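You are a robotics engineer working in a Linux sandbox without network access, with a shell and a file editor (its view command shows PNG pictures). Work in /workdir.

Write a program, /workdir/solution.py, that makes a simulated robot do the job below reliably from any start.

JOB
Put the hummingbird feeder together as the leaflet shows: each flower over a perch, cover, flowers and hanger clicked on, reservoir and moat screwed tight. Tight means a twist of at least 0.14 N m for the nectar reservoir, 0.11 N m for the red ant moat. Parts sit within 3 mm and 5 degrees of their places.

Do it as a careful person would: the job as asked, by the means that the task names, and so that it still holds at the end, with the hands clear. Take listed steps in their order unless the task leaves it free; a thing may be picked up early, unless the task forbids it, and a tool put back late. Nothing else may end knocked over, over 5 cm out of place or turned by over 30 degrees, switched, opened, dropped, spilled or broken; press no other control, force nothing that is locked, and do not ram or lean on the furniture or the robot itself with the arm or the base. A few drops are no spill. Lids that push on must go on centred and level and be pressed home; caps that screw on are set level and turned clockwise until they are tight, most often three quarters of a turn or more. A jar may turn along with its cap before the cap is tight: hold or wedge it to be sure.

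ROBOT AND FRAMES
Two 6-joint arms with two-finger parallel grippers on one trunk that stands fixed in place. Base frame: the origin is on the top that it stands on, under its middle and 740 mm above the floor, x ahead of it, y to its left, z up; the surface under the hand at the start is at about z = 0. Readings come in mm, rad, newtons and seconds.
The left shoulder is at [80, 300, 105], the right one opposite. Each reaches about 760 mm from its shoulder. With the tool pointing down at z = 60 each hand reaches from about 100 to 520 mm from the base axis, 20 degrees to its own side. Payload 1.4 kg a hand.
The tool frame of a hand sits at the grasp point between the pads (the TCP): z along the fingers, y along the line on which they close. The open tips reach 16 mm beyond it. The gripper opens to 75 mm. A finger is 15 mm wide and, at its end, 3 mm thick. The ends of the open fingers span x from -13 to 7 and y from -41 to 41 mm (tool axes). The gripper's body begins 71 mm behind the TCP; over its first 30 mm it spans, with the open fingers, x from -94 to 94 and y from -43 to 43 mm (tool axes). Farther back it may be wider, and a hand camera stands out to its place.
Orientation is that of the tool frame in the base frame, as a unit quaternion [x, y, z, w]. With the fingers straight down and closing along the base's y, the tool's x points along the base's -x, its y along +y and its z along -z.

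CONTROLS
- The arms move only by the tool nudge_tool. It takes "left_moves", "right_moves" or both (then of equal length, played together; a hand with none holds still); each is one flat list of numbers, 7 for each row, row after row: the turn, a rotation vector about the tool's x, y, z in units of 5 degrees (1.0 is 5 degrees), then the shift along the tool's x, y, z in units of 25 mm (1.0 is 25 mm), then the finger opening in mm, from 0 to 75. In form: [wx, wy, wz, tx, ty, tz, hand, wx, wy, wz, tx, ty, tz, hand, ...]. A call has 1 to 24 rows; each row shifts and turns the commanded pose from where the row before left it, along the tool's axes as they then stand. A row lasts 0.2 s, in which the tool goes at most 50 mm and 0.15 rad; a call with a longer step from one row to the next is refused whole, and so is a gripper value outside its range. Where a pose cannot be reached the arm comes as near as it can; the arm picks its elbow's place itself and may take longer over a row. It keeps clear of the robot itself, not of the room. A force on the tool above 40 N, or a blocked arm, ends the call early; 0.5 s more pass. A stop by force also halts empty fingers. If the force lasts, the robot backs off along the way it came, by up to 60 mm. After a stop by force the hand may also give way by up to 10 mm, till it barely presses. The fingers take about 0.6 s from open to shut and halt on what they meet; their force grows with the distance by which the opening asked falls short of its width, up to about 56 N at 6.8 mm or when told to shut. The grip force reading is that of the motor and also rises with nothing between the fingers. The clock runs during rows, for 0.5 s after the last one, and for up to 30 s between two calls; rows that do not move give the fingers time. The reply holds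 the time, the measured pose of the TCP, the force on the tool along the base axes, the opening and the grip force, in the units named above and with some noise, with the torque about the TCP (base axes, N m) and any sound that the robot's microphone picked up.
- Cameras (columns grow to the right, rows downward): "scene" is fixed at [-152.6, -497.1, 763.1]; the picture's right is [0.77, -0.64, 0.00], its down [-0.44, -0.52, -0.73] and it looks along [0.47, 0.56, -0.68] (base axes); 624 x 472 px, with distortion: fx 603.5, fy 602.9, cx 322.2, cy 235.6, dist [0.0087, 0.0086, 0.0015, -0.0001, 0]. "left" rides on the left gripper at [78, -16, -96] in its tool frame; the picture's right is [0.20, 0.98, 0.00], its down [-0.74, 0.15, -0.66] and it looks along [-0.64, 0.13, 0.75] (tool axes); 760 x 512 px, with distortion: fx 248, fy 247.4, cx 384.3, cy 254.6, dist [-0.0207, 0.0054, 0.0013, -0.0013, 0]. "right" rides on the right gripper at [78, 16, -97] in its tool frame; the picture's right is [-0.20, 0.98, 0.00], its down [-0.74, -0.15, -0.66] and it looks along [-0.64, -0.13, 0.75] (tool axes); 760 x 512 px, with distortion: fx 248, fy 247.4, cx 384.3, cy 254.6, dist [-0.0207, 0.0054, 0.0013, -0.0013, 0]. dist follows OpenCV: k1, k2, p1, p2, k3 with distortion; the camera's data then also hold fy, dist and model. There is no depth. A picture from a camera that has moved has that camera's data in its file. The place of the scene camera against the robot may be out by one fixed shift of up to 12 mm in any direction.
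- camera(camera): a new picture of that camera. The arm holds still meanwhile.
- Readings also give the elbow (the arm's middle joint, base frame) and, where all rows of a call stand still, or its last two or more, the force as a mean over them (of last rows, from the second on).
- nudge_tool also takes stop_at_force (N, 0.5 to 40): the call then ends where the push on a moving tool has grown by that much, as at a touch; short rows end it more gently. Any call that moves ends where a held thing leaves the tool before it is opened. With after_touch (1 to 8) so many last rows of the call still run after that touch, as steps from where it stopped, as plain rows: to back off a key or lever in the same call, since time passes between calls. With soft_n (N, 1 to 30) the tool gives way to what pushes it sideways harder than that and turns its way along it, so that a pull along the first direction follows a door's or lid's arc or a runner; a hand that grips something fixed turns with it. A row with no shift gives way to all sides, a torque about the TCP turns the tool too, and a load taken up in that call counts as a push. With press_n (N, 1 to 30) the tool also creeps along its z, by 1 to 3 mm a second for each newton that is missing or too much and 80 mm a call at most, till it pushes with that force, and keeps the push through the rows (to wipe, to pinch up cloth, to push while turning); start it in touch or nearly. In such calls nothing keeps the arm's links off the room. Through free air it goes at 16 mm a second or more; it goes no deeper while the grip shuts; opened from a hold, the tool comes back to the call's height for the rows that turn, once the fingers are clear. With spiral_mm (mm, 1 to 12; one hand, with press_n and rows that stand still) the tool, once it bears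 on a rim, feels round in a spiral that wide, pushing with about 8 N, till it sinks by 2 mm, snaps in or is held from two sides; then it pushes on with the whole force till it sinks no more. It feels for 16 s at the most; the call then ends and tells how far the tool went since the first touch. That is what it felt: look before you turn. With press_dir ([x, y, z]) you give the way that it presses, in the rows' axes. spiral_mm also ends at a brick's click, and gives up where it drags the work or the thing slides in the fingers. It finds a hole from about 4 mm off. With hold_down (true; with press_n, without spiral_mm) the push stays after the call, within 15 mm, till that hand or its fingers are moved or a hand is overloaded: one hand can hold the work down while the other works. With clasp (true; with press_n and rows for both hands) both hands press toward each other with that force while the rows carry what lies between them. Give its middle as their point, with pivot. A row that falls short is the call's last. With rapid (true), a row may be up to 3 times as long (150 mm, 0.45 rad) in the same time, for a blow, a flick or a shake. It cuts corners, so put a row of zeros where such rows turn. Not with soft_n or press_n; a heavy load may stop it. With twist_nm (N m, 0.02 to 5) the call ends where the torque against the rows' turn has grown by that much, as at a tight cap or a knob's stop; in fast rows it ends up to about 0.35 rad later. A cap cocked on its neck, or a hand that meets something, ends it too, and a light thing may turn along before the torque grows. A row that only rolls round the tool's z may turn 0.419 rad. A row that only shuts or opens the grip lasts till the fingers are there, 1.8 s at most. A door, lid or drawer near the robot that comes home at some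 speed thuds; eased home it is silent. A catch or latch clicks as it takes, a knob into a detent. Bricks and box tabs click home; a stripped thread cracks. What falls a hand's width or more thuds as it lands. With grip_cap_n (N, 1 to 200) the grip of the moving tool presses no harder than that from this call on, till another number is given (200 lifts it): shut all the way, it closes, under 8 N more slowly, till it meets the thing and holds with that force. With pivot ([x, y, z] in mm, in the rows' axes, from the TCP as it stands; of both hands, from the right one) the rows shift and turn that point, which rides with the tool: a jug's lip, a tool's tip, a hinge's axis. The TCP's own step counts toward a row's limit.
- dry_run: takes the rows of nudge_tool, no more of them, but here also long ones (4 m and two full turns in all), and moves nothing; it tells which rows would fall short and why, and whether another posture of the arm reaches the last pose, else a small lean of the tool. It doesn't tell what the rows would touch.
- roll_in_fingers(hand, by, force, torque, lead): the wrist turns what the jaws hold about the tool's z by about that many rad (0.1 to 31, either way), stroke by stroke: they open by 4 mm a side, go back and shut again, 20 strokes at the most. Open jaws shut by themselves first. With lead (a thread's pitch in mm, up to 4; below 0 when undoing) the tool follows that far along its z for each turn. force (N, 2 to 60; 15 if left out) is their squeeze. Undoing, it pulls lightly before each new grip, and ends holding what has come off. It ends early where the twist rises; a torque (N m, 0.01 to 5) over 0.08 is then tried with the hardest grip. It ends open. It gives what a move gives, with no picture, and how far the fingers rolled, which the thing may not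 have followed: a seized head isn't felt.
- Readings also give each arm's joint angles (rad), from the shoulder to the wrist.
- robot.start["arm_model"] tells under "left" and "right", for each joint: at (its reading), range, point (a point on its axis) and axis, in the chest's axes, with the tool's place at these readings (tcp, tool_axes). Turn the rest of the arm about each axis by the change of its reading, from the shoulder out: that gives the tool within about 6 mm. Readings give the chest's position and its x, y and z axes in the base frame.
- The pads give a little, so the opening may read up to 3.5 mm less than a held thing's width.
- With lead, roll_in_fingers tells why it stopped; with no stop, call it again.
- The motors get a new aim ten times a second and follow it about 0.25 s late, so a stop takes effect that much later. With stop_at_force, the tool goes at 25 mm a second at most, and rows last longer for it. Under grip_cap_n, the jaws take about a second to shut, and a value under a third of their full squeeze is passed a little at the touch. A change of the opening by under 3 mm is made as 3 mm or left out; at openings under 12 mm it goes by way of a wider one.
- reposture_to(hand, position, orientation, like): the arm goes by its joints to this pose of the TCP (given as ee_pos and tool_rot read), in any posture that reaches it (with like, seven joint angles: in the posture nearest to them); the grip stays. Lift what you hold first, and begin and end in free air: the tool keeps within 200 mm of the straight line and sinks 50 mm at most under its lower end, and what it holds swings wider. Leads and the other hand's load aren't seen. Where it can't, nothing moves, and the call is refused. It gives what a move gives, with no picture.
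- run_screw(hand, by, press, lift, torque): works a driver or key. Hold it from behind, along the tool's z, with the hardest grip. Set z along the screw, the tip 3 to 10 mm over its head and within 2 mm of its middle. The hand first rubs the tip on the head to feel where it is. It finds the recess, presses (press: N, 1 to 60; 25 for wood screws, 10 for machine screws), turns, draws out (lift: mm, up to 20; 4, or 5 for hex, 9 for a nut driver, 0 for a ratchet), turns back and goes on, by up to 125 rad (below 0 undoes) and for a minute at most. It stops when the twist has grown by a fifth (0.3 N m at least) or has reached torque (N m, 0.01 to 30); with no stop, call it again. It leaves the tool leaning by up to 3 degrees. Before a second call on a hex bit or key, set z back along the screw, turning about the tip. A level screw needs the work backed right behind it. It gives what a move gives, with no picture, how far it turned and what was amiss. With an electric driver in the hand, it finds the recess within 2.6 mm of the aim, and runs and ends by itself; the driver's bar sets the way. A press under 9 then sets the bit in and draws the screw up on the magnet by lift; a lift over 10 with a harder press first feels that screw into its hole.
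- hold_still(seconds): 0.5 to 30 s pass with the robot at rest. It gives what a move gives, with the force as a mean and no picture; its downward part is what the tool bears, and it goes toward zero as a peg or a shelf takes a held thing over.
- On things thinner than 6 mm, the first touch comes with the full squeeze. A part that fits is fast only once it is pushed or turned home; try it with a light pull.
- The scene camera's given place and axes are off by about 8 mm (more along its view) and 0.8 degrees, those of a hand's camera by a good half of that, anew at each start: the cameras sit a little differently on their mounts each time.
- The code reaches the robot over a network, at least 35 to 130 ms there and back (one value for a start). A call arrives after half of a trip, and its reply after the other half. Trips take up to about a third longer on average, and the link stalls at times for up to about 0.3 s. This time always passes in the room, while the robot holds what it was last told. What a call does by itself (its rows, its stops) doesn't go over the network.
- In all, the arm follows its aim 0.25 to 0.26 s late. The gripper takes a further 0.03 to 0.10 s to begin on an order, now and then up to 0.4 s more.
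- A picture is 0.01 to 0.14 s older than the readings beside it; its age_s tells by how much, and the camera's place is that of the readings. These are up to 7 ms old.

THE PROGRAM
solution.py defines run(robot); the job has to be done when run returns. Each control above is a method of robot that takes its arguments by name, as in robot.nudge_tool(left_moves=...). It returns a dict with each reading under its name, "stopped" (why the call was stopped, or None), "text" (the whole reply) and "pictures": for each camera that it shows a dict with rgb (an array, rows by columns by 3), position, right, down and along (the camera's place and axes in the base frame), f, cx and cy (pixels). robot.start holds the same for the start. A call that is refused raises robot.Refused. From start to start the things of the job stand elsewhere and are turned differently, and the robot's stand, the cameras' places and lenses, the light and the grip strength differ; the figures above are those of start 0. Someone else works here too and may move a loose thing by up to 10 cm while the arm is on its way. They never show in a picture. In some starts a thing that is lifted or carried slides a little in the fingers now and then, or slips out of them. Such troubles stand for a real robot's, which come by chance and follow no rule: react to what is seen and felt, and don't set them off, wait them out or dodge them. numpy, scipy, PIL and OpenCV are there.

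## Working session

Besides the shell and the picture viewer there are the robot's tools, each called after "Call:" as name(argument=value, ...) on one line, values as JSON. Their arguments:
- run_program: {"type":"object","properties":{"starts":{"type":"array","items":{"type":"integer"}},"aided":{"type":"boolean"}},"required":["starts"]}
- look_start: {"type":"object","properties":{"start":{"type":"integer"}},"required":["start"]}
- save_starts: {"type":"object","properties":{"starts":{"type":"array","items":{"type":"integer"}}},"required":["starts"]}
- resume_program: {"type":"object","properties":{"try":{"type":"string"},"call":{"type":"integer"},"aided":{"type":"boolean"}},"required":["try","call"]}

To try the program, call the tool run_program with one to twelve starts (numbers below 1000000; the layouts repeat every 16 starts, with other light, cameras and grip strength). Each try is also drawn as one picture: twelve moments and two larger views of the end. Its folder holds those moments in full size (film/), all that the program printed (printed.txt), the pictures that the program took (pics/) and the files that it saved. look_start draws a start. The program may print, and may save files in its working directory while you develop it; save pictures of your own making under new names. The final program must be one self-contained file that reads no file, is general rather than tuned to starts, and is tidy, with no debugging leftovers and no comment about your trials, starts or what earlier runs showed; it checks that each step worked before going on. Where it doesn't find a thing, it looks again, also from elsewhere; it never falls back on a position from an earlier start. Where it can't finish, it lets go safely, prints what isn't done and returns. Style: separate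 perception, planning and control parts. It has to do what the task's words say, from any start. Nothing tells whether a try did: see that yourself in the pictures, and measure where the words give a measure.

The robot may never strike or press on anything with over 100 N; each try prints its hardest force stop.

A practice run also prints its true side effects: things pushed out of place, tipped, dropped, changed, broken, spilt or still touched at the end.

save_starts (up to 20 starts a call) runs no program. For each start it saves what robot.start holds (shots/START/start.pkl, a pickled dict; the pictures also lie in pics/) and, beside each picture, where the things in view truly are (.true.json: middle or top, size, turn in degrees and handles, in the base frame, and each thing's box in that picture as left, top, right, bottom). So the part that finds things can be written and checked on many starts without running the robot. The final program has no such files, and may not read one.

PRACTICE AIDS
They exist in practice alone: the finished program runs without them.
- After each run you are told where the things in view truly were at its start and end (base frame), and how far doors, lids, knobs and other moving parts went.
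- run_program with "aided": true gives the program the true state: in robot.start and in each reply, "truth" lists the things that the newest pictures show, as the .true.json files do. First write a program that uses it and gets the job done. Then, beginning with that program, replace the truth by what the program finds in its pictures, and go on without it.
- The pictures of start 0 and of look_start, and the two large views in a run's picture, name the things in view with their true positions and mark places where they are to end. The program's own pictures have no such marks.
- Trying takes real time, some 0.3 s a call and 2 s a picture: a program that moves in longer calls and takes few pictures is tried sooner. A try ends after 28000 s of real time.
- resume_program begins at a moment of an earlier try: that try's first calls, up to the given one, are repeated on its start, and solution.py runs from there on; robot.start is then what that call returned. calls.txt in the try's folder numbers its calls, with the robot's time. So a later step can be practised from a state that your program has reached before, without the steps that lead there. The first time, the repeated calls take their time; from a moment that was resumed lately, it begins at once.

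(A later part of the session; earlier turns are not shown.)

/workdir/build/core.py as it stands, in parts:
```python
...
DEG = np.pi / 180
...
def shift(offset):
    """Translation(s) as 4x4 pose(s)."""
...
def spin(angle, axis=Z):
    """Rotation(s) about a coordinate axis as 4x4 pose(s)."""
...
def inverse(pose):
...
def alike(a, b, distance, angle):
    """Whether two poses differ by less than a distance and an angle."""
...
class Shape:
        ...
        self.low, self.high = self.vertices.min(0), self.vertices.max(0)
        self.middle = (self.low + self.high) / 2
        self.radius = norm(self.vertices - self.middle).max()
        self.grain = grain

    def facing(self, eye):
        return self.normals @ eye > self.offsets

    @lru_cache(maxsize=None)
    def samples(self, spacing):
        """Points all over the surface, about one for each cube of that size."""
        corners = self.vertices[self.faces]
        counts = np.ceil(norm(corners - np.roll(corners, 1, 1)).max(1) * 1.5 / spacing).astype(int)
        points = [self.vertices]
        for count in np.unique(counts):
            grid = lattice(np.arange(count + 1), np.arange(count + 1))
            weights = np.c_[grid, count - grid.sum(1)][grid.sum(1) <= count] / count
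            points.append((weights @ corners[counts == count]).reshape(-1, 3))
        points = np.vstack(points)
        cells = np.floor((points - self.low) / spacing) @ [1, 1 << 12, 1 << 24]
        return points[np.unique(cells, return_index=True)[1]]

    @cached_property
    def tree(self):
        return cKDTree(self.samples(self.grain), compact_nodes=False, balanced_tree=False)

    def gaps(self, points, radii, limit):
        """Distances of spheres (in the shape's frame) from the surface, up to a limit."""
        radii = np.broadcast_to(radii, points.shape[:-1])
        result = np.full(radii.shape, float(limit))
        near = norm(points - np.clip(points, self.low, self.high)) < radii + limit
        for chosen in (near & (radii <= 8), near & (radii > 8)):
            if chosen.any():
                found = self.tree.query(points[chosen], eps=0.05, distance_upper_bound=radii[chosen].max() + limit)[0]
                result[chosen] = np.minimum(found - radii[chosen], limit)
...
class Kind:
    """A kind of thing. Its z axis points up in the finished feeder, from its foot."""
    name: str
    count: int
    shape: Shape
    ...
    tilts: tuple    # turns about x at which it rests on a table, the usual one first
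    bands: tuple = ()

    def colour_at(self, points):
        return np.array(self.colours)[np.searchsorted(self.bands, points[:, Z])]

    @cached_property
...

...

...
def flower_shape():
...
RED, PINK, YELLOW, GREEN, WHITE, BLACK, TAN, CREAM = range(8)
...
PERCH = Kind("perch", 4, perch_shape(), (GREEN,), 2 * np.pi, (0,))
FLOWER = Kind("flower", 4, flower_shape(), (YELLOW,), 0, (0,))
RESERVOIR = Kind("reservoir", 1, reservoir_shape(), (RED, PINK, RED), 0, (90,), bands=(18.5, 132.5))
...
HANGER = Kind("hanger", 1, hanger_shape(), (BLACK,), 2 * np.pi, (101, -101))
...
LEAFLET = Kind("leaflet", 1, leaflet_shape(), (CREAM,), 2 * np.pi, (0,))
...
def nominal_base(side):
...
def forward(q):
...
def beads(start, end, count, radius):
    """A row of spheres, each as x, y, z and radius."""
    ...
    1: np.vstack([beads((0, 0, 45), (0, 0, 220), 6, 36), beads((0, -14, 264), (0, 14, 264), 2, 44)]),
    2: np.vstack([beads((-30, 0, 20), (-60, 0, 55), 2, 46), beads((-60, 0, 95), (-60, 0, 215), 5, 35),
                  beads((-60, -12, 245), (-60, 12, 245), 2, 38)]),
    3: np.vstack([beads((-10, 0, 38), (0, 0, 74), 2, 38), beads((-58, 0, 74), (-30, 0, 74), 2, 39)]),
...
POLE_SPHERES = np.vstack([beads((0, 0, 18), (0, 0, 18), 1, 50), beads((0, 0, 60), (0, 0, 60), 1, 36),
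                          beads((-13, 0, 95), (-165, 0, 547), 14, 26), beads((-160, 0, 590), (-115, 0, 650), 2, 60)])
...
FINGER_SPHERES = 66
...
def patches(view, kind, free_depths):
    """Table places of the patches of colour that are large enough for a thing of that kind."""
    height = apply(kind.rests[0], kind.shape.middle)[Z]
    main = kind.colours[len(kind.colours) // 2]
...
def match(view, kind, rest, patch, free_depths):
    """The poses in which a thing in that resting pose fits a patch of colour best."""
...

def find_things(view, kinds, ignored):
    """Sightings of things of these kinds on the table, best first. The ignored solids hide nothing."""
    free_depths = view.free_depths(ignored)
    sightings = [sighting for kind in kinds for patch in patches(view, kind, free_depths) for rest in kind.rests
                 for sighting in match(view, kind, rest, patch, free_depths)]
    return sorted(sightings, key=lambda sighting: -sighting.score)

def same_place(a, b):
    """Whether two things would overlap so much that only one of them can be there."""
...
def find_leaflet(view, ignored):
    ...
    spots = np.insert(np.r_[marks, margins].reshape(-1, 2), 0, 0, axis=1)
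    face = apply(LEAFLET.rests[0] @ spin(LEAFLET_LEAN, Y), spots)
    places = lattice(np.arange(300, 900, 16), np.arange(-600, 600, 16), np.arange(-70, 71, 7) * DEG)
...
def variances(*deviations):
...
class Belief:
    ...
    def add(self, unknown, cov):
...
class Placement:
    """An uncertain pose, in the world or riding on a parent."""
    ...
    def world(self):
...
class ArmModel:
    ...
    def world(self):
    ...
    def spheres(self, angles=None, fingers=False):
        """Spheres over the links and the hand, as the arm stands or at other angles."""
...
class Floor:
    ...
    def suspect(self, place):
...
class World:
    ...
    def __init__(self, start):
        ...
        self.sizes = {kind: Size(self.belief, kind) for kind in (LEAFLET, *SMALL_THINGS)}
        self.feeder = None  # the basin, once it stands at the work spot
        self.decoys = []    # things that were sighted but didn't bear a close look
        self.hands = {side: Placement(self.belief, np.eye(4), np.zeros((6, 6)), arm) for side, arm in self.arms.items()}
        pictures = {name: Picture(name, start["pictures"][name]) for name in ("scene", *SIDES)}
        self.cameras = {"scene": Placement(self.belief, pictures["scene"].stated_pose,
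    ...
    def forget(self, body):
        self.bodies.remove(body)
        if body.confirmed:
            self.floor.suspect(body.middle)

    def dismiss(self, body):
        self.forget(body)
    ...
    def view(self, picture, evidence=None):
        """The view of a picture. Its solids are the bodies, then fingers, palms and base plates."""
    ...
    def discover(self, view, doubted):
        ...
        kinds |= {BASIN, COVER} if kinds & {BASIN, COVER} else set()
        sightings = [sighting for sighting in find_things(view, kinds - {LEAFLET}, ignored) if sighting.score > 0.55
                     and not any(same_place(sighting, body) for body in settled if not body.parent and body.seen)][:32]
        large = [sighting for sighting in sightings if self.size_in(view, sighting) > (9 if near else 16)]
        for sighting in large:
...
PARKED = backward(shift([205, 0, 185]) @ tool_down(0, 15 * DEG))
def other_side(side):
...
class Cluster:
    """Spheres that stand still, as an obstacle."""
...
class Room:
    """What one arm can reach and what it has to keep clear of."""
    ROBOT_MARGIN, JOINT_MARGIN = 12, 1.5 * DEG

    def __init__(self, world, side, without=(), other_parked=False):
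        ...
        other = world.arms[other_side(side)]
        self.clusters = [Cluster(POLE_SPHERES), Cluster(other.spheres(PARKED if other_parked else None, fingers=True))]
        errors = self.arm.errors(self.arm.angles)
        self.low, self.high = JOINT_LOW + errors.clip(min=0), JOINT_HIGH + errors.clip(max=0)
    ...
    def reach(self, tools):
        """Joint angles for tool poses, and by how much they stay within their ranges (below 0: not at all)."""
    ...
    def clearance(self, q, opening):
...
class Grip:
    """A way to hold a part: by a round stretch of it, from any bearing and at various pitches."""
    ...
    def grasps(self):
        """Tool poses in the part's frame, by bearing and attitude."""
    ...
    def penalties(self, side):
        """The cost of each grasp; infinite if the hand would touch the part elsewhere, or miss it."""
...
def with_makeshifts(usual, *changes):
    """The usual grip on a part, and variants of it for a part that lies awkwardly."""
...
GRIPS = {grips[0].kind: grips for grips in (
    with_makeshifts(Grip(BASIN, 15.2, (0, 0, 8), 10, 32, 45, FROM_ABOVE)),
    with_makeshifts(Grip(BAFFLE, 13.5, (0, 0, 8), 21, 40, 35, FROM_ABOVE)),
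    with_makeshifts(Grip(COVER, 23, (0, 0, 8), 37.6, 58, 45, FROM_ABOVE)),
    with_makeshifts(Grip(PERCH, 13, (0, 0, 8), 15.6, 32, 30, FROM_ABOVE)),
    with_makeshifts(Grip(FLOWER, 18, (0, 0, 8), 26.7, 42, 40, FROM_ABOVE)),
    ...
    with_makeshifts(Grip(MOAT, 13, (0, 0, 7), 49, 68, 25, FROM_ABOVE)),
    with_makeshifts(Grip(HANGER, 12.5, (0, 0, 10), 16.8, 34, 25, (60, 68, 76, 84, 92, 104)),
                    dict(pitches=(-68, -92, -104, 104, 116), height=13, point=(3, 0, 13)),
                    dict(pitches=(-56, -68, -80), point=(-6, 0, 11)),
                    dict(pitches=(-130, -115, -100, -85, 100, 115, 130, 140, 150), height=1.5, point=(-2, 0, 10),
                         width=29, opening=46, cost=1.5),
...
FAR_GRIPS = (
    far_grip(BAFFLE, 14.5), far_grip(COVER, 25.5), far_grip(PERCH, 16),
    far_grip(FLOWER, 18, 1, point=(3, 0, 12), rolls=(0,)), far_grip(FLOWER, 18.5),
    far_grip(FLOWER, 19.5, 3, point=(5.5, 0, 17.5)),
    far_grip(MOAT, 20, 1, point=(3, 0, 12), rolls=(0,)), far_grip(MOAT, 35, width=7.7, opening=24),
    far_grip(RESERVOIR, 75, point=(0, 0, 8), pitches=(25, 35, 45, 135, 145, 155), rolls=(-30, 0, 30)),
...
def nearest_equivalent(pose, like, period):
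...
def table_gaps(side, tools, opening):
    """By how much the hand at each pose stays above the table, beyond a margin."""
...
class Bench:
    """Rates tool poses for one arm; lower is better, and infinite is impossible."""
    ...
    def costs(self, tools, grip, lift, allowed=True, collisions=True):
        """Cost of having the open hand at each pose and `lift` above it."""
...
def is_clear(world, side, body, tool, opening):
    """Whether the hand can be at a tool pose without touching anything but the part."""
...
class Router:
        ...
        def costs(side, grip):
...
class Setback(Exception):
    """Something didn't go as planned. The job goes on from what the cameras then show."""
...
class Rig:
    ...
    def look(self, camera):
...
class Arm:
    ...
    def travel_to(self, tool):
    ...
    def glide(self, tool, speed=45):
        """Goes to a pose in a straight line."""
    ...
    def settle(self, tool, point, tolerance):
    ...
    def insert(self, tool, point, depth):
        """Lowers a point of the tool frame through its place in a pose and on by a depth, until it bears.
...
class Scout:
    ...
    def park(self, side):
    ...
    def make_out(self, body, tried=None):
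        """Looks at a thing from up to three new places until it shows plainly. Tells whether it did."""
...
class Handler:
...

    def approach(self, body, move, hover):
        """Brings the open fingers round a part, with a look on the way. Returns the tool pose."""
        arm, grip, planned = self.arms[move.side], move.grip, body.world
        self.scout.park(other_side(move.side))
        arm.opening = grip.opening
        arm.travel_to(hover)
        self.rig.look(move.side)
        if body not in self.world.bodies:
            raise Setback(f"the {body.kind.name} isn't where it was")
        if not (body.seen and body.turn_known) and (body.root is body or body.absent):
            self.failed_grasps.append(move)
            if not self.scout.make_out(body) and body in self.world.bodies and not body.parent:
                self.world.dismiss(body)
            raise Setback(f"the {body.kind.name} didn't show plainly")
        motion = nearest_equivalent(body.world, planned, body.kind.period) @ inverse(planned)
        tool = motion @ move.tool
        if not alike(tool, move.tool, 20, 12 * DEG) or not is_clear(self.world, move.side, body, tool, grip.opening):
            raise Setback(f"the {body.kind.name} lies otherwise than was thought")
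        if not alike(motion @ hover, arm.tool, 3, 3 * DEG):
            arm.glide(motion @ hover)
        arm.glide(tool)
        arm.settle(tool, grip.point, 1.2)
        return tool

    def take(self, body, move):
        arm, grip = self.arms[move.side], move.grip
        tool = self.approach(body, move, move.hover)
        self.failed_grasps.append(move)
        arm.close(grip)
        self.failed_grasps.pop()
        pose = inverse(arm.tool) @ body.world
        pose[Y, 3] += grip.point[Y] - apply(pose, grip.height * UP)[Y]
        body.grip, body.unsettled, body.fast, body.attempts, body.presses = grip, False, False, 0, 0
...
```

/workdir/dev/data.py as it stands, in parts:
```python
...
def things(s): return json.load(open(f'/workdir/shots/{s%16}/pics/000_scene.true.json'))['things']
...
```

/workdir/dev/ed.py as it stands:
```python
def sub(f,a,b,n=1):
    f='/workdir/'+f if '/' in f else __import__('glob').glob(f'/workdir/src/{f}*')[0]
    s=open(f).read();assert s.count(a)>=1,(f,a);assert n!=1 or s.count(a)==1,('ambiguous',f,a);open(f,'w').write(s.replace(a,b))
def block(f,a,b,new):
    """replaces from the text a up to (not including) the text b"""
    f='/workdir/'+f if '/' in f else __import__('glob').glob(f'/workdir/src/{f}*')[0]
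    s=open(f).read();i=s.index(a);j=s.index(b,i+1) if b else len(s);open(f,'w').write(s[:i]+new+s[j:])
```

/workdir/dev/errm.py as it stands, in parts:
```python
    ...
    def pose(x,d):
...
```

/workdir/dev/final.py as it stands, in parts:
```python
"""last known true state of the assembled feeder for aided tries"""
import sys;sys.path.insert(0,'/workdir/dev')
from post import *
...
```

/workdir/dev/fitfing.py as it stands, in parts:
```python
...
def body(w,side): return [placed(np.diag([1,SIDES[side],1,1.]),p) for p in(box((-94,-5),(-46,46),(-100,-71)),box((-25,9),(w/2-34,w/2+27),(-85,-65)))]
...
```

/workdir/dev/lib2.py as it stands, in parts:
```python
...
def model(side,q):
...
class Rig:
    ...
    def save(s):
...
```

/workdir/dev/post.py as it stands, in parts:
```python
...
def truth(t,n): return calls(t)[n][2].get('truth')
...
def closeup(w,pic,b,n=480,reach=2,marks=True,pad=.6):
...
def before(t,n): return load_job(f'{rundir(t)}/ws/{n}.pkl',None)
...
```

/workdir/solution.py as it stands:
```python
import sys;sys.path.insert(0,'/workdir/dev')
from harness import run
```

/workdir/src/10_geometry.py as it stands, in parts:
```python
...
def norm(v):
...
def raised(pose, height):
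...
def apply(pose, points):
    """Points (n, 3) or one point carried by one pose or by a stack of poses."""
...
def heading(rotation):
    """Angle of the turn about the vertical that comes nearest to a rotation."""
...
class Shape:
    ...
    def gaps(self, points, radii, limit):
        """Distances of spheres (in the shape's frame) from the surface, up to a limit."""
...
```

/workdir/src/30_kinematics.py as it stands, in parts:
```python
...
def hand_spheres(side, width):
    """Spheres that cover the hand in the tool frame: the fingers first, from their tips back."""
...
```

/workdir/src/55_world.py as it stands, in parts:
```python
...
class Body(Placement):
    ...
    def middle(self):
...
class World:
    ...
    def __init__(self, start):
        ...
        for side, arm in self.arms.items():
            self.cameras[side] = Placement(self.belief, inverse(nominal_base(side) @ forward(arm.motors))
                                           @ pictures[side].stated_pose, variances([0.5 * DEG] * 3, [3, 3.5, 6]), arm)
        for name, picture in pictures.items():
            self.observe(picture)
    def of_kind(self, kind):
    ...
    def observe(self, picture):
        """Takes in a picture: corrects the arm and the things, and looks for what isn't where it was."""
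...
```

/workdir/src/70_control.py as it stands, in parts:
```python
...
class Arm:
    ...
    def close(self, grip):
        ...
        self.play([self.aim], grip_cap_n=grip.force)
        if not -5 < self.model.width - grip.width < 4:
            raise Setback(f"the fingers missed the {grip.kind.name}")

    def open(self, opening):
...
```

```bash
cd /workdir; python3 - <<'E'
import sys;sys.path.insert(0,'/workdir/dev')
from ed import *
sub('55','''            self.cameras[side] = Placement(self.belief, inverse(nominal_base(side) @ forward(arm.motors))
                                           @ pictures[side].stated_pose, variances([0.5 * DEG] * 3, [3, 3.5, 6]), arm)
''','''            mount = inverse(nominal_base(side) @ forward(arm.motors)) @ pictures[side].stated_pose
            self.cameras[side] = Placement(self.belief, mount, variances([0.5 * DEG] * 3, [3, 3.5, 6]), arm)
''')
# second look with fingertip grips
block('80','    def approach(self, body, move, hover):','    def take(self','''    def approach(self, body, move, hover):
        """Brings the open fingers round a part, with a look on the way. Returns the tool pose."""
        arm, grip, planned = self.arms[move.side], move.grip, body.world

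        def correction():
            if body not in self.world.bodies:
                raise Setback(f"the {body.kind.name} isn't where it was")
            motion = nearest_equivalent(body.world, planned, body.kind.period) @ inverse(planned)
            if not (alike(motion @ move.tool, move.tool, 20, 12 * DEG)
                    and is_clear(self.world, move.side, body, motion @ move.tool, grip.opening)):
                raise Setback(f"the {body.kind.name} lies otherwise than was thought")
            return motion
        self.scout.park(other_side(move.side))
        arm.opening = grip.opening
        arm.travel_to(hover)
        self.rig.look(move.side)
        if body in self.world.bodies and not (body.seen and body.turn_known) and (body.root is body or body.absent):
            self.failed_grasps.append(move)
            if not self.scout.make_out(body) and body in self.world.bodies and not body.parent:
                self.world.dismiss(body)
            raise Setback(f"the {body.kind.name} didn't show plainly")
        hover, tool = correction() @ np.array([hover, move.tool])
        if not alike(hover, arm.tool, 3, 3 * DEG):
            arm.glide(hover)
        arm.glide(tool)
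        if grip in FAR_GRIPS:
            self.rig.look(move.side)
            tool = correction() @ move.tool
        arm.settle(tool, grip.point, 1.2)
        return tool

''')
# tumbles
sub('20','''    bands: tuple = ()
''','''    bands: tuple = ()
    toppled: tuple = ()  # further tilts at which it may come to lie after a fall
''')
sub('20','''    @cached_property
    def rests(self):
        """Its poses on the table, with its middle over the origin."""
        poses = [spin(tilt * DEG, X) @ shift(-self.shape.middle) for tilt in self.tilts]
''','''    @lru_cache(maxsize=None)
    def rests(self, fallen=False):
        """Its poses on the table, with its middle over the origin."""
        poses = [spin(tilt * DEG, X) @ shift(-self.shape.middle) for tilt in self.tilts + self.toppled * fallen]
''')
sub('20','FLOWER = Kind("flower", 4, flower_shape(), (YELLOW,), 0, (0,))','FLOWER = Kind("flower", 4, flower_shape(), (YELLOW,), 0, (0,), toppled=(72.5,))')
sub('45','kind.rests[0]','kind.rests()[0]')
sub('45','LEAFLET.rests[0]','LEAFLET.rests()[0]',2)
sub('65','in kind.rests\n','in kind.rests()\n')
block('45','def find_things(view','def same_place','''def find_things(view, kinds, ignored, fallen=()):
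    """Sightings of things of these kinds on the table, best first. The ignored solids hide nothing."""
    free_depths = view.free_depths(ignored)
    sightings = [sighting for kind in kinds for patch in patches(view, kind, free_depths)
                 for rest in kind.rests(kind in fallen) for sighting in match(view, kind, rest, patch, free_depths)]
    return sorted(sightings, key=lambda sighting: -sighting.score)


''')
sub('55','''        self.feeder = None  # the basin, once it stands at the work spot
        self.decoys = []    # things that were sighted but didn't bear a close look
''','''        self.feeder = None   # the basin, once it stands at the work spot
        self.decoys = []     # things that were sighted but didn't bear a close look
        self.fallen = set()  # the kinds of which one has been lost, and may have toppled
''')
sub('55','''        if body.confirmed:
            self.floor.suspect(body.middle)
''','''        if body.confirmed:
            self.floor.suspect(body.middle)
            self.fallen.add(body.kind)
''')
sub('55','''        sightings = [sighting for sighting in find_things(view, kinds - {LEAFLET}, ignored) if sighting.score > 0.55
                     and not any(same_place(sighting, body) for body in settled if not body.parent and body.seen)][:32]
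''','''        sightings = [sighting for sighting in find_things(view, kinds - {LEAFLET}, ignored, self.fallen)
                     if sighting.score > 0.55
                     and not any(same_place(sighting, body) for body in settled if not body.parent and body.seen)][:32]
''')
E
grep -n "rests" src/* dev/*.py | grep -v "^src/20"; dev/pp <<'E'
import core
E
cat dev/build.py
```

```text
src/45_search.py:141:    height = apply(kind.rests()[0], kind.shape.middle)[Z]
src/45_search.py:185:                 for rest in kind.rests(kind in fallen) for sighting in match(view, kind, rest, patch, free_depths)]
src/45_search.py:211:    face = apply(LEAFLET.rests()[0] @ spin(LEAFLET_LEAN, Y), spots)
src/45_search.py:222:    return Sighting(LEAFLET, shift(best[:2]) @ spin(best[2]) @ LEAFLET.rests()[0], scores[0].max())
src/65_grasps.py:197:    rests = np.array([spin(yaw) @ rest for rest in kind.rests()
src/65_grasps.py:199:    outlines = apply(rests, kind.shape.samples(kind.shape.radius // 4))[..., :2]
src/65_grasps.py:207:        poses.append(shift(spots[best]) @ rests[gaps[best] > 16])
src/65_grasps.py:209:    return np.concatenate(poses + [rests[:0]])
src/80_task.py:196:    rest: float           # the height at which it rests until it is pressed or screwed down
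src/80_task.py:419:        """Checks how the cover is turned as it rests on the basin, since it won't turn once it has clicked."""
dev/data.py:9:    return k,shift(t['centre'][:2])@spin(a)@k.rests[0]
import glob,sys
parts=[open(f).read().rstrip('\n') for f in sorted(glob.glob('/workdir/src/[0-9]*.py'))]
src='\n\n\n'.join(parts)+'\n'
open('/workdir/build/core.py','w').write(src)
if len(sys.argv)>1 and sys.argv[1]=='final': open('/workdir/solution.py','w').write(src)
print(src.count('\n'),'lines')
```

```bash
cd /workdir; python3 - <<'E'
import sys;sys.path.insert(0,'/workdir/dev')
from ed import *
sub('70','''        if not -5 < self.model.width - grip.width < 4:
''','''        if not -5 < self.model.width - grip.width < 4:
            self.world.fallen.add(grip.kind)
''')
sub('55','# the kinds of which one has been lost, and may have toppled','# the kinds of which one was lost or missed, and may have toppled')
sub('dev/data.py','k.rests[0]','k.rests()[0]')
E
python3 dev/build.py; grep -n "SETBACK\|PRINT" runs/056_start59/log.txt | head -30
```

```text
3073 lines
562: 357    775   SETBACK the fingers missed the flower
563: 357    775 PRINT Trying again: the fingers missed the flower.
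580: 367    792   SETBACK the fingers missed the flower
581: 367    792 PRINT Trying again: the fingers missed the flower.
680: 419    891 PRINT Trying again: no flower in sight.
716: 435    923 PRINT Trying again: no flower in sight.
752: 451    951 PRINT Trying again: no flower in sight.
788: 467    977 PRINT Trying again: no flower in sight.
827: 484   1012 PRINT Trying again: no flower in sight.
868: 501   1049 PRINT Trying again: no flower in sight.
```

```bash
cd /workdir; awk '$1>=350&&$1<=450' runs/056_start59/log.txt | grep -v "^ *[0-9]* *[0-9]* *\. " | cut -c1-170 | head -90
```

```text
 350    759   LOOK right 0.4s lea floF covF perF perF floF~[-0.2 -0.8 0.2] perF flo-? flo-?22
 350    759 == CK a flower
 350    759 examine(flower flower@[339. -26.  41.]) -> True 0.0s
 350    759 == CK a flower
 350    759 pick() -> [right tilt53 at[ 742. -216.   30.] c7.7 b[] gNone] 0.6s
 350    759 take(flower@[ 750. -215.   11.] [right tilt53 at[ 742. -216.   30.] c7.7 b[] gNone])
 350    759  approach(flower@[ 750. -215.   11.] [right tilt53 at[ 742. -216.   30.] c7.7 b[] gNone])
 352    767   travel() -> True 0.0s
 353    767   LOOK right 0.3s dry13 flo18 moa17 flo-? flo-?24
 357    775   SETBACK the fingers missed the flower
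 357    775 PRINT Trying again: the fingers missed the flower.
 357    775 == CK a flower
 357    775 let_go(20.70)
 360    778  LOOK right 0.3s lea flo19 moa17 flo-? flo-?24
 360    778 pick() -> [right tilt62 at[ 757. -211.   28.] c8.1 b[] gNone] 0.6s
 360    778 take(flower@[ 767. -211.   11.] [right tilt62 at[ 757. -211.   28.] c8.1 b[] gNone])
 360    778  approach(flower@[ 767. -211.   11.] [right tilt62 at[ 757. -211.   28.] c8.1 b[] gNone])
 361    784   travel() -> True 0.0s
 362    784   LOOK right 0.2s lea flo18 moa18 flo-? flo-?25
 367    792   SETBACK the fingers missed the flower
 367    792 PRINT Trying again: the fingers missed the flower.
 367    792 == CK a flower
 367    792 let_go(27.40)
 370    796  LOOK right 0.2s moa18 flo-? flo-?25
 370    796 search()
 370    796  make_out(flower@[  66. -538.   11.])
 370    796   look_at_part(flower@[  66. -538.   11.])
 372    805    travel() -> True 1.1s
 373    805    LOOK right 0.2s han11 flo-?25
 373    805 search()
 373    805  make_out(flower@[ 546. -539.   11.])
 373    805   look_at_part(flower@[ 546. -539.   11.])
 374    811    travel() -> True 0.8s
 375    811    LOOK right 0.4s lea dry14 moa18 res17 flo19
 375    811 pick() -> [right tilt28 at[ 540. -528.   25.] c1.0 b[] gNone] 0.2s
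 375    811 take(flower@[ 543. -530.   11.] [right tilt28 at[ 540. -528.   25.] c1.0 b[] gNone])
 375    811  approach(flower@[ 543. -530.   11.] [right tilt28 at[ 540. -528.   25.] c1.0 b[] gNone])
 376    815   travel() -> True 0.0s
 377    815   LOOK right 0.2s res14 flo19
 380    821  close() ->  0.0s
 382    823  LOOK right 0.2s res14 floH[-8.2 -5.  0.5]
 382    823 place() -> [right tilt29 at[337.  42.  59.] c0.2 b[] g1] 0.0s
 382    823 put_on(flower flower@[ 542. -529.   45.] [right tilt29 at[337.  42.  59.] c0.2 b[] g1])
 383    829  travel() -> True 0.6s
 384    829  LOOK right 0.9s lea han11 dry14 floF moa17 covF perF perF floF floH[ 1.6 -0.4 -0.3] flo-?19
 386    832  LOOK right 0.6s lea han11 dry14 floF moa17 covF perF perF floF floH[ 1.7 -0.4 0.1] flo-?19
 392    840  insert(7.50) -> -0.40 0.0s
 392    840  press(flower flower@[338.  43.  43.])
 397    850  let_go(42)
 400    854   LOOK right 0.7s lea han11 dry14 floF moa17 covF perF floF floF~[ 0.8 -0.3 0.1] flo-?19 flo-?29
 400    854 == CK a flower
 400    854 examine(flower flower@[339.  42.  40.]) -> True 0.0s
 400    854 == CK a flower
 400    854 search()
 400    854  make_out(flower@[ 770. -191.   11.])
 400    854   look_at_part(flower@[ 770. -191.   11.])
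 401    859    travel() -> True 0.0s
 402    859    LOOK right 0.4s moa17 flo-?19 flo-?29
 402    859   look_at_part(flower@[ 770. -191.   11.])
 403    862    travel() -> True 0.0s
 404    862    LOOK right 0.3s lea moa17 flo-?19 flo-?29
 404    862   look_at_part(flower@[ 770. -191.   11.])
 405    866    travel() -> True 0.0s
 406    866    LOOK right 0.4s lea moa17 flo-?19 flo-?29
 406    866 search()
 406    866  make_out(flower@[ 755. -185.   11.])
 406    866   look_at_part(flower@[ 755. -185.   11.])
 407    868    travel() -> True 0.0s
 408    868    LOOK right 0.2s lea moa17 flo-?29
 408    868   look_at_part(flower@[ 755. -185.   11.])
 409    872    travel() -> True 0.0s
 410    872    LOOK right 0.2s lea moa17
 410    872 search()
 412    880  travel() -> True 0.0s
 413    880  LOOK right 0.2s lea
 413    880 search()
 414    885  travel() -> True 0.0s
 415    885  LOOK right 0.2s 
 415    885 search()
 416    888  travel() -> True 0.0s
 417    888  LOOK right 0.2s lea
 417    888 search()
 418    891  travel() -> True 0.0s
 419    891  LOOK right 0.2s 
 419    891 PRINT Trying again: no flower in sight.
 419    891 == CK a flower
 419    891 search()
 420    896  travel() -> True 0.0s
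 421    896  LOOK right 0.3s lea dry14 moa17
 421    896 search()
```

```bash
cd /workdir; dev/pp <<'E'
t='056_start59'
ims=[]
for n in (370,402,404,406,408,410):
    w=before(t,n);w.fallen={FLOWER}
    w.observe(pic(t,n))
    tr=[x for x in truth(t,n) if 'flower' in x['name'] and x['centre'][0]>600]
    print(n,[(x['centre'],x['tilt'],x['yaw']) for x in tr],[(b.middle.round(),round(np.arccos(b.world[2,2])/DEG),b.confirmed,b.seen) for b in w.of_kind(FLOWER) if b.middle[0]>600])
    bs=[b for b in w.of_kind(FLOWER) if b.middle[0]>600]
    if bs: ims.append(closeup(w,pic(t,n),bs[-1],300,pad=1))
import PIL.Image as I
I.fromarray(np.hstack(ims)).save('/tmp/a.png')
E
```

```text
370 [([783.0, -177.0, 12.0], 73, -147.0)] [(array([ 773., -193.,   12.]), 73, True, True)]
402 [([783.0, -177.0, 12.0], 73, -147.0)] [(array([ 773., -193.,   12.]), 72, True, True)]
404 [([783.0, -177.0, 12.0], 73, -147.0)] [(array([ 774., -190.,   12.]), 72, True, True)]
406 [([783.0, -177.0, 12.0], 73, -147.0)] [(array([ 775., -191.,   12.]), 72, True, True)]
408 [([783.0, -177.0, 12.0], 73, -147.0)] [(array([ 772., -191.,   12.]), 73, True, True)]
410 [([783.0, -177.0, 12.0], 73, -147.0)] [(array([ 774., -193.,   12.]), 72, True, True)]
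```

View /tmp/a.png

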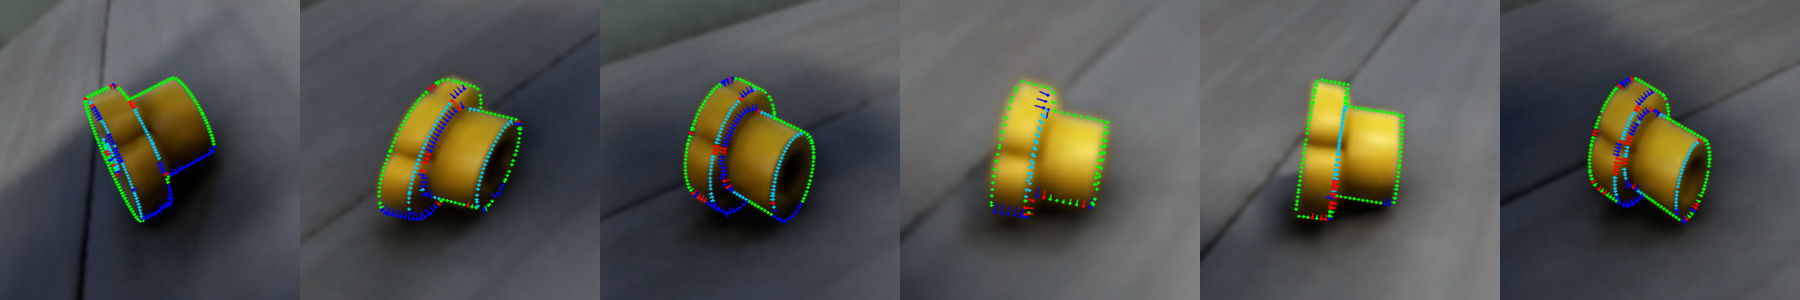

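```bash
cd /workdir; cat > /tmp/h.py <<'E'
import sys;sys.path.insert(0,'/workdir/dev')
from mock import *
np.set_printoptions(precision=1,suppress=True,linewidth=200)
def margins(g,side='left'):
    out=[]
    for op in (g.opening,g.width+7,g.width):
        hand=hand_spheres(side,round(op));pts=apply(g.grasps.reshape(-1,4,4),hand[:,:3])
        out.append(g.kind.shape.gaps(pts,hand[:,3],8).min(1).reshape(g.grasps.shape[:2]))
    return out
u=GRIPS[HANGER][0]
for h,p in ((12.5,(0,0,10)),(14.2,(0,0,11)),(14.2,(0,0,10)),(14,(0,0,11)),(14.5,(0,0,11)),(13.5,(0,0,11)),(14,(-1,0,11))):
    g=replace(u,height=h,point=p)
    a,b,c=margins(g)
    # distance of the closed fingers from the flange plane, at bearing along the hook's plane / across
    hand=hand_spheres('left',17)[:FINGER_SPHERES];pts=apply(g.grasps[0],hand[:,:3]);r=norm(pts[...,:2])
    fl=np.where(r<14.6+hand[:,3],pts[...,2]-hand[:,3]-2.9,99).min(1)
    print(h,p,'flange',fl,'usable',np.isfinite(g.penalties('left')).sum(0),'min gap w+7',b.min(0))
print()
for g in GRIPS[HANGER][1:3]:
  for h in (g.height,g.height+1,g.height+1.5):
    g=replace(g,height=h)
    hand=hand_spheres('left',17)[:FINGER_SPHERES];pts=apply(g.grasps[0],hand[:,:3]);r=norm(pts[...,:2])
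    fl=np.where(r<14.6+hand[:,3],pts[...,2]-hand[:,3]-2.9,99).min(1)
    print(h,g.point,g.pitches,'flange',fl,'usable',np.isfinite(g.penalties('left')).sum(0))
E
python3 /tmp/h.py
```

```text
12.5 (0, 0, 10) flange [1.6 1.7 2.  2.4 2.3 0.3] usable [10 12 24 24 24  0] min gap w+7 [-2.2 -0.4  2.   2.4  2.5  0.9]
14.2 (0, 0, 11) flange [3.8 3.8 3.9 4.2 3.9 1.7] usable [10 12 24 24 24 24] min gap w+7 [-2.3 -0.6  1.8  2.5  2.6  2.5]
14.2 (0, 0, 10) flange [3.3 3.4 3.7 4.1 4.  2. ] usable [10 12 24 24 24 24] min gap w+7 [-2.5 -1.1  1.5  2.7  2.7  2.4]
14 (0, 0, 11) flange [3.6 3.6 3.7 4.  3.7 1.5] usable [10 14 24 24 24 24] min gap w+7 [-2.2 -0.5  1.9  2.5  2.6  2.3]
14.5 (0, 0, 11) flange [4.1 4.1 4.2 4.5 4.2 2. ] usable [10 12 24 24 24 24] min gap w+7 [-2.3 -0.7  1.7  2.5  2.6  2.6]
13.5 (0, 0, 11) flange [3.1 3.1 3.2 3.5 3.2 1. ] usable [10 16 24 24 24 24] min gap w+7 [-2.1 -0.4  2.1  2.5  2.6  1.9]
14 (-1, 0, 11) flange [2.7 2.7 2.8 3.  2.7 0.6] usable [10 16 24 24 24 24] min gap w+7 [-1.9  0.1  2.4  2.5  2.6  1.4]

13 (3, 0, 13) (-68, -92, -104, 104, 116) flange [ -0.7 -10.7 -20.4   3.    0.5] usable [ 0  0  0 24 24]
14 (3, 0, 13) (-68, -92, -104, 104, 116) flange [  0.3  -9.7 -19.4   4.    1.5] usable [ 0  0  0 24 24]
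14.5 (3, 0, 13) (-68, -92, -104, 104, 116) flange [  0.8  -9.2 -18.9   4.5   2. ] usable [24  0  0 24 24]
12.5 (-6, 0, 11) (-56, -68, -80) flange [5.7 2.9 0.2] usable [24 24 24]
13.5 (-6, 0, 11) (-56, -68, -80) flange [6.7 3.9 1.2] usable [24 24 24]
14.0 (-6, 0, 11) (-56, -68, -80) flange [7.2 4.4 1.7] usable [24 24 24]
```

```bash
cd /workdir; python3 - <<'E'
import sys;sys.path.insert(0,'/workdir/dev')
from ed import *
sub('65','''    with_makeshifts(Grip(HANGER, 12.5, (0, 0, 10), 16.8, 34, 25, (60, 68, 76, 84, 92, 104)),
                    dict(pitches=(-68, -92, -104, 104, 116), height=13, point=(3, 0, 13)),
                    dict(pitches=(-56, -68, -80), point=(-6, 0, 11)),
''','''    with_makeshifts(Grip(HANGER, 14.2, (0, 0, 11), 16.8, 34, 25, (60, 68, 76, 84, 92)),
                    dict(pitches=(104, 116), point=(3, 0, 13)),
                    dict(pitches=(-56, -68, -80), height=13.5, point=(-6, 0, 11)),
''')
sub('30','''    2: np.vstack([beads((-30, 0, 20), (-60, 0, 55), 2, 46), beads((-60, 0, 95), (-60, 0, 215), 5, 35),
                  beads((-60, -12, 245), (-60, 12, 245), 2, 38)]),''','''    2: np.vstack([beads((-30, 0, 20), (-60, 0, 55), 2, 46), beads((-68, -18, 24), (-68, 18, 24), 2, 30),
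                  beads((-60, 0, 95), (-60, 0, 215), 5, 35), beads((-60, -12, 245), (-60, 12, 245), 2, 38)]),''')
sub('60','''        self.clusters = [Cluster(POLE_SPHERES), Cluster(other.spheres(PARKED if other_parked else None, fingers=True))]
''','''        spheres = other.spheres(PARKED if other_parked else None, fingers=True)
        self.clusters = [Cluster(POLE_SPHERES), Cluster(spheres + [0, 0, 0, self.ARM_MARGIN])]
''')
sub('60','ROBOT_MARGIN, JOINT_MARGIN = 12, 1.5 * DEG','ROBOT_MARGIN, ARM_MARGIN, JOINT_MARGIN = 12, 8, 1.5 * DEG')
E
python3 dev/build.py; git status 2>/dev/null | head -1; cp build/core.py /tmp/core_new.py; python3 dev/grasps16.py > /tmp/g_new.txt; cat /tmp/g_new.txt; cat /tmp/tx.py
```

```text
3074 lines
1 hanger [483. 250.   9.] r 426 axis rel. outward 180 [[0, 0, 2, 1, 0], [0, 0, 0, 0, 0]] [3, 0]
3 reservoir [ 489. -365.   29.] r 434 axis rel. outward -177 [[0, 0, 0, 0, 0], [0, 0, 0, 1, 0]] [0, 12]
3 moat [ 623. -413.   20.] r 574 axis rel. outward 11 [[0, 0, 0], [13, 10, 101]] [0, 166]
5 perch [ 142. -243.    9.] r 100 axis rel. outward -35 [[1], [5]] [28, 90]
6 moat [ 686. -269.   20.] r 627 axis rel. outward -3 [[0, 0, 0], [8, 10, 91]] [0, 125]
8 moat [608.   7.  20.] r 621 axis rel. outward 28 [[1, 3, 64], [8, 10, 101]] [126, 123]
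9 hanger [620. 431.   9.] r 575 axis rel. outward -49 [[0, 0, 0, 2, 0, 6, 0, 4, 0], [0, 0, 0, 0, 0, 0, 0, 0, 0]] [12, 0]
11 perch [ 651. -447.   10.] r 609 axis rel. outward 14 [[0, 0], [16, 97]] [0, 113]
11 flower [ 760. -203.   11.] r 707 axis rel. outward -8 [[0, 0, 0, 0], [0, 0, 3, 5]] [0, 24]
11 moat [ 731. -283.   20.] r 671 axis rel. outward -1 [[0, 0, 0], [0, 5, 51]] [0, 68]
11 hanger [ 416. -154.    9.] r 385 axis rel. outward -152 [[0, 0, 0, 0, 0], [0, 0, 2, 3, 0]] [0, 5]
12 perch [ 142. -346.   10.] r 94 axis rel. outward 29 [[0], [2]] [4, 84]
13 moat [ 649. -223.   20.] r 594 axis rel. outward -7 [[0, 0, 0], [14, 11, 88]] [0, 153]
14 flower [ 702. -351.   11.] r 644 axis rel. outward 5 [[0, 0, 0, 0], [3, 10, 83, 108]] [0, 204]
14 flower [ 667. -245.   11.] r 609 axis rel. outward -5 [[0, 0, 0, 0], [7, 8, 77, 100]] [0, 264]
14 moat [ 729. -177.   20.] r 680 axis rel. outward -10 [[0, 0, 0], [0, 3, 40]] [0, 49]
15 perch [142. 341.  10.] r 92 axis rel. outward -27 [[3], [0]] [83, 1]
reservoir [[24, 24, 24, 24, 24, 24, 24, 24, 24], [24, 24, 24, 24, 24], [24, 24, 24, 24], [24, 24, 24, 24], [24, 24, 0, 24, 24]]
hanger [[10, 12, 24, 24, 24], [24, 24], [24, 24, 24], [24, 24, 24, 24, 24, 24, 24, 24, 24], [24, 24]]
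import sys;sys.path.insert(0,'/workdir/dev')
from post import *
import re,collections
cnt=collections.Counter()
for d in sorted(glob.glob('/workdir/runs/0[45]*')):
    if not os.path.exists(d+'/tape.pkl'): continue
    t=os.path.basename(d)
    try: c=calls(t)
    except Exception: continue
    for n in sorted(c):
        if c[n][0]=='camera' or 'text' not in c[n][2]: continue
        for l in c[n][2]['text'].split('\n'):
            if l.startswith(('left_','right_','chest','clock')) or 'joints allow' in l or not l: continue
            k=re.sub(r'-?[\d.]+','#',l)[:110];cnt[k]+=1
            if 'leant' in l or 'meet' in l or 'touch' in l and 'first touch' not in l: print(t,n,l[:200])
for k,v in cnt.most_common(): print(v,k)
```

```bash
cd /workdir; cat > /tmp/h.py <<'E'
import sys;sys.path.insert(0,'/workdir/dev')
from grasps16 import *
np.set_printoptions(precision=1,suppress=True,linewidth=200)
for k in (5,12,15):
    w=world(k)
    for b in w.of_kind(PERCH):
        if min(norm((b.middle-nominal_base(s)[:3,3])[:2]) for s in SIDES)>130: continue
        print(k,b.middle.round(),'foot',b.world[:3,3].round(),'yaw',round(heading(b.world)/DEG))
        for am in (0,8):
          Room.ARM_MARGIN=am
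          for side in SIDES:
            B=Bench(w,side,b)
            for g in GRIPS[PERCH]+tuple(g for g in FAR_GRIPS if g.kind is PERCH):
                c=B.costs(b.world@g.grasps,g,34,g.penalties(side)<np.inf)
                idx=np.argwhere(c<np.inf)
                print('  ',am,side,g.slant,len(idx),[(int(i*15),g.pitches[j//len(g.rolls)],round(c[i,j],1)) for i,j in idx[np.argsort(c[c<np.inf])][:7]])
E
python3 /tmp/h.py
```

```text
5 [ 142. -243.    9.] foot [ 139. -230.    0.] yaw -77
   0 left 0 2 [(315, 49, np.float64(0.8)), (330, 49, np.float64(2.2))]
   0 left 0.7 66 [(315, 53, np.float64(0.5)), (315, 50, np.float64(0.6)), (315, 53, np.float64(0.6)), (330, 53, np.float64(0.7)), (345, 53, np.float64(0.7)), (315, 50, np.float64(0.7)), (345, 50, np.float64(0.7))]
   0 right 0 5 [(180, -30, np.float64(1.6)), (45, -30, np.float64(1.6)), (195, -30, np.float64(1.9)), (60, -20, np.float64(2.3)), (60, -10, np.float64(4.9))]
   0 right 0.7 0 []
   8 left 0 1 [(315, 49, np.float64(1.4))]
   8 left 0.7 49 [(315, 53, np.float64(0.7)), (315, 53, np.float64(0.8)), (315, 56, np.float64(0.9)), (330, 50, np.float64(0.9)), (345, 50, np.float64(0.9)), (330, 53, np.float64(0.9)), (345, 53, np.float64(0.9))]
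   8 right 0 5 [(180, -30, np.float64(1.6)), (45, -30, np.float64(1.6)), (195, -30, np.float64(1.9)), (60, -20, np.float64(2.3)), (60, -10, np.float64(4.9))]
   8 right 0.7 0 []
12 [ 142. -346.   10.] foot [ 139. -333.    0.] yaw -75
   0 left 0 0 []
   0 left 0.7 0 []
   0 right 0 2 [(15, -30, np.float64(2.7)), (0, -30, np.float64(3.6))]
   0 right 0.7 0 []
   8 left 0 0 []
   8 left 0.7 0 []
   8 right 0 2 [(15, -30, np.float64(2.7)), (0, -30, np.float64(3.6))]
   8 right 0.7 0 []
15 [142. 341.  10.] foot [155. 344.   0.] yaw -167
   0 left 0 3 [(210, -30, np.float64(2.8)), (225, -20, np.float64(3.4)), (225, -30, np.float64(4.8))]
   0 left 0.7 0 []
   0 right 0 0 []
   0 right 0.7 0 []
   8 left 0 3 [(210, -30, np.float64(2.8)), (225, -20, np.float64(3.4)), (225, -30, np.float64(4.8))]
   8 left 0.7 0 []
   8 right 0 0 []
   8 right 0.7 0 []
```

```bash
cd /workdir; cat > /tmp/h.py <<'E'
import sys;sys.path.insert(0,'/workdir/dev')
from grasps16 import *
np.set_printoptions(precision=1,suppress=True,linewidth=200)
for k in (5,12,15):
    w=world(k)
    for b in w.of_kind(PERCH):
        if min(norm((b.middle-nominal_base(s)[:3,3])[:2]) for s in SIDES)>130: continue
        print(k,b.middle.round(),'foot',b.world[:3,3].round(),'yaw',round(heading(b.world)/DEG))
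        side='left' if b.middle[1]>0 else 'right'
        B=Bench(w,side,b)
        for g in (replace(GRIPS[PERCH][0],pitches=(-42,-38,-34,-30,-25,-20,-10,0)),replace(GRIPS[PERCH][0],pitches=(-42,-38,-34,-30,-25,-20,-10,0),height=15,point=(0,0,11)),):
                c=B.costs(b.world@g.grasps,g,34,g.penalties(side)<np.inf)
                print('  ',(c<np.inf).sum(0),c.min(0),np.isfinite(g.penalties(side)).sum(0),(table_gaps(side,g.grasps[0],g.opening)))
                idx=np.argwhere(c<np.inf)
                for i,j in idx[np.argsort(c[c<np.inf])][:4]:
                    T=b.world@g.grasps[i,j];q,sp=B.room.reach(np.array([T,raised(T,34)]));cl=B.room.clearance(q,g.opening);print('      ',i*15,g.pitches[j],round(c[i,j],1),q[0]/DEG,sp/DEG,cl.robot,cl.things.min(1))
E
python3 /tmp/h.py
```

```text
5 [ 142. -243.    9.] foot [ 139. -230.    0.] yaw -77
   [0 0 3 3 2 1 1 0] [inf inf 1.1 1.6 2.6 2.3 4.9 inf] [10 12 14 14 14 16 16 16] [-9.2 -1.8  3.8  3.6  3.5  3.4  3.3  3.4]
       45 -34 1.1 [ -0.3   5.2 141.2  63.5 -17.1  27.1] [23.  13.5] [20.   9.6] [18.7 40. ]
       180 -34 1.2 [ 76.3   8.3 137.8  65.   14.6 -22.6] [21.5 12.4] [3.5 5.2] [26. 40.]
       195 -34 1.4 [ 85.1   4.3 142.1  63.1  17.7 -28.2] [23.3 13.7] [8.8 7.5] [34.6 40. ]
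       180 -30 1.6 [ 75.2   3.9 139.4  63.8  13.5 -24.6] [22.7 13.4] [3.1 6.2] [32.4 40. ]
   [ 0 10  8  7  6  4  2  1] [inf 0.5 0.4 0.3 0.6 1.5 4.1 6.7] [24 24 24 24 24 24 24 24] [-4.9  2.6  8.3  8.2  8.2  8.2  8.3  8.4]
       75 -30 0.3 [ 17.7   7.1 134.7  66.7  -9.7  17.2] [19.7 10.9] [24.3 25.8] [29.1 40. ]
       60 -34 0.4 [  8.3   8.5 136.3  66.6 -13.8  21.4] [19.8 10.9] [31.9 20.9] [17.8 38.1]
       75 -34 0.4 [ 16.9  11.4 132.9  68.2 -10.4  15.9] [18.2  9.6] [26.6 26.4] [26.4 40. ]
       75 -38 0.5 [ 16.3  15.7 131.   69.8 -11.1  14.6] [16.6  8.3] [26.7 27.3] [20.6 37.2]
12 [ 142. -346.   10.] foot [ 139. -333.    0.] yaw -75
   [0 0 2 2 0 0 0 0] [inf inf 3.8 2.7 inf inf inf inf] [10 12 14 14 14 16 16 16] [-9.2 -1.8  3.8  3.6  3.5  3.4  3.3  3.4]
       15 -30 2.7 [-45.1   4.8 138.7  65.6  -7.4  13. ] [20.8 11.6] [3.5 6.3] [ 4.2 34.9]
       0 -30 3.6 [-54.2   2.5 141.1  64.7 -10.2  18.2] [21.7 12.2] [10.5  4.7] [15.4 37.9]
       0 -34 3.8 [-55.1   7.1 139.5  65.8 -11.   16.7] [20.7 11.4] [13.3  7.2] [14.1 36. ]
       15 -34 9.0 [-45.7   9.4 136.9  66.8  -7.9  11.9] [19.6 10.6] [5.7 6.9] [ 0.7 31.8]
   [0 3 2 2 1 0 0 0] [inf 4.1 2.7 2.2 2.2 inf inf inf] [24 24 24 24 24 24 24 24] [-4.9  2.6  8.3  8.2  8.2  8.2  8.3  8.4]
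       15 -30 2.2 [-45.2   4.4 137.9  66.9  -7.3  12.9] [19.5 10.4] [4.5 7.2] [ 8.5 38.8]
       15 -25 2.2 [-44.3  -1.4 140.1  65.5  -6.6  14.3] [20.9 11.6] [2.2 6.7] [12.7 40. ]
       15 -34 2.7 [-45.8   8.9 136.1  68.1  -7.9  11.8] [18.3  9.4] [7.  8.1] [ 4.7 35.8]
       0 -30 3.7 [-54.4   2.  140.3  66.1 -10.1  18. ] [20.4 11. ] [13.4  4.6] [17.8 40. ]
15 [142. 341.  10.] foot [155. 344.   0.] yaw -167
   [0 0 3 2 1 1 0 0] [inf inf 1.7 2.8 3.9 3.4 inf inf] [10 12 14 14 14 16 16 16] [-9.2 -1.8  3.8  3.6  3.5  3.4  3.3  3.4]
       195 -34 1.7 [ 26.6  15.3 129.5  69.2   0.8  -1.1] [17.2  8.9] [5.  2.7] [ 7.6 35.5]
       210 -30 2.8 [ 34.7  10.4 132.3  67.1   4.1  -7.2] [19.4 10.8] [7.1 7.3] [ 7.5 36.6]
       225 -20 3.4 [ 41.1  -2.2 138.9  62.5   5.7 -15.9] [23.9 14.8] [ 4.9 15.6] [10.2 40. ]
       210 -34 3.4 [ 35.1  14.7 130.2  68.8   4.4  -6.6] [17.6  9.3] [11.8  9.9] [ 3.8 34. ]
   [0 9 8 6 5 4 1 0] [inf 1.5 1.3 1.4 2.5 3.1 3.  inf] [24 24 24 24 24 24 24 24] [-4.9  2.6  8.3  8.2  8.2  8.2  8.3  8.4]
       195 -34 1.3 [ 26.6  14.9 128.7  70.4   0.8  -1.1] [16.   7.8] [4.9 4.7] [10.7 39.2]
       120 -34 1.4 [-16.4   5.  140.1  65.  -16.5  26.1] [21.4 12. ] [7.2 9.9] [ 6.2 27.5]
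       120 -30 1.4 [-15.    0.5 141.5  64.1 -15.4  28.4] [22.3 12.8] [8.2 7.9] [10.2 34.4]
       195 -38 1.5 [ 26.7  19.1 126.6  72.3   0.8  -1. ] [14.1  6.2] [7.7 6.6] [ 8.1 36. ]
```

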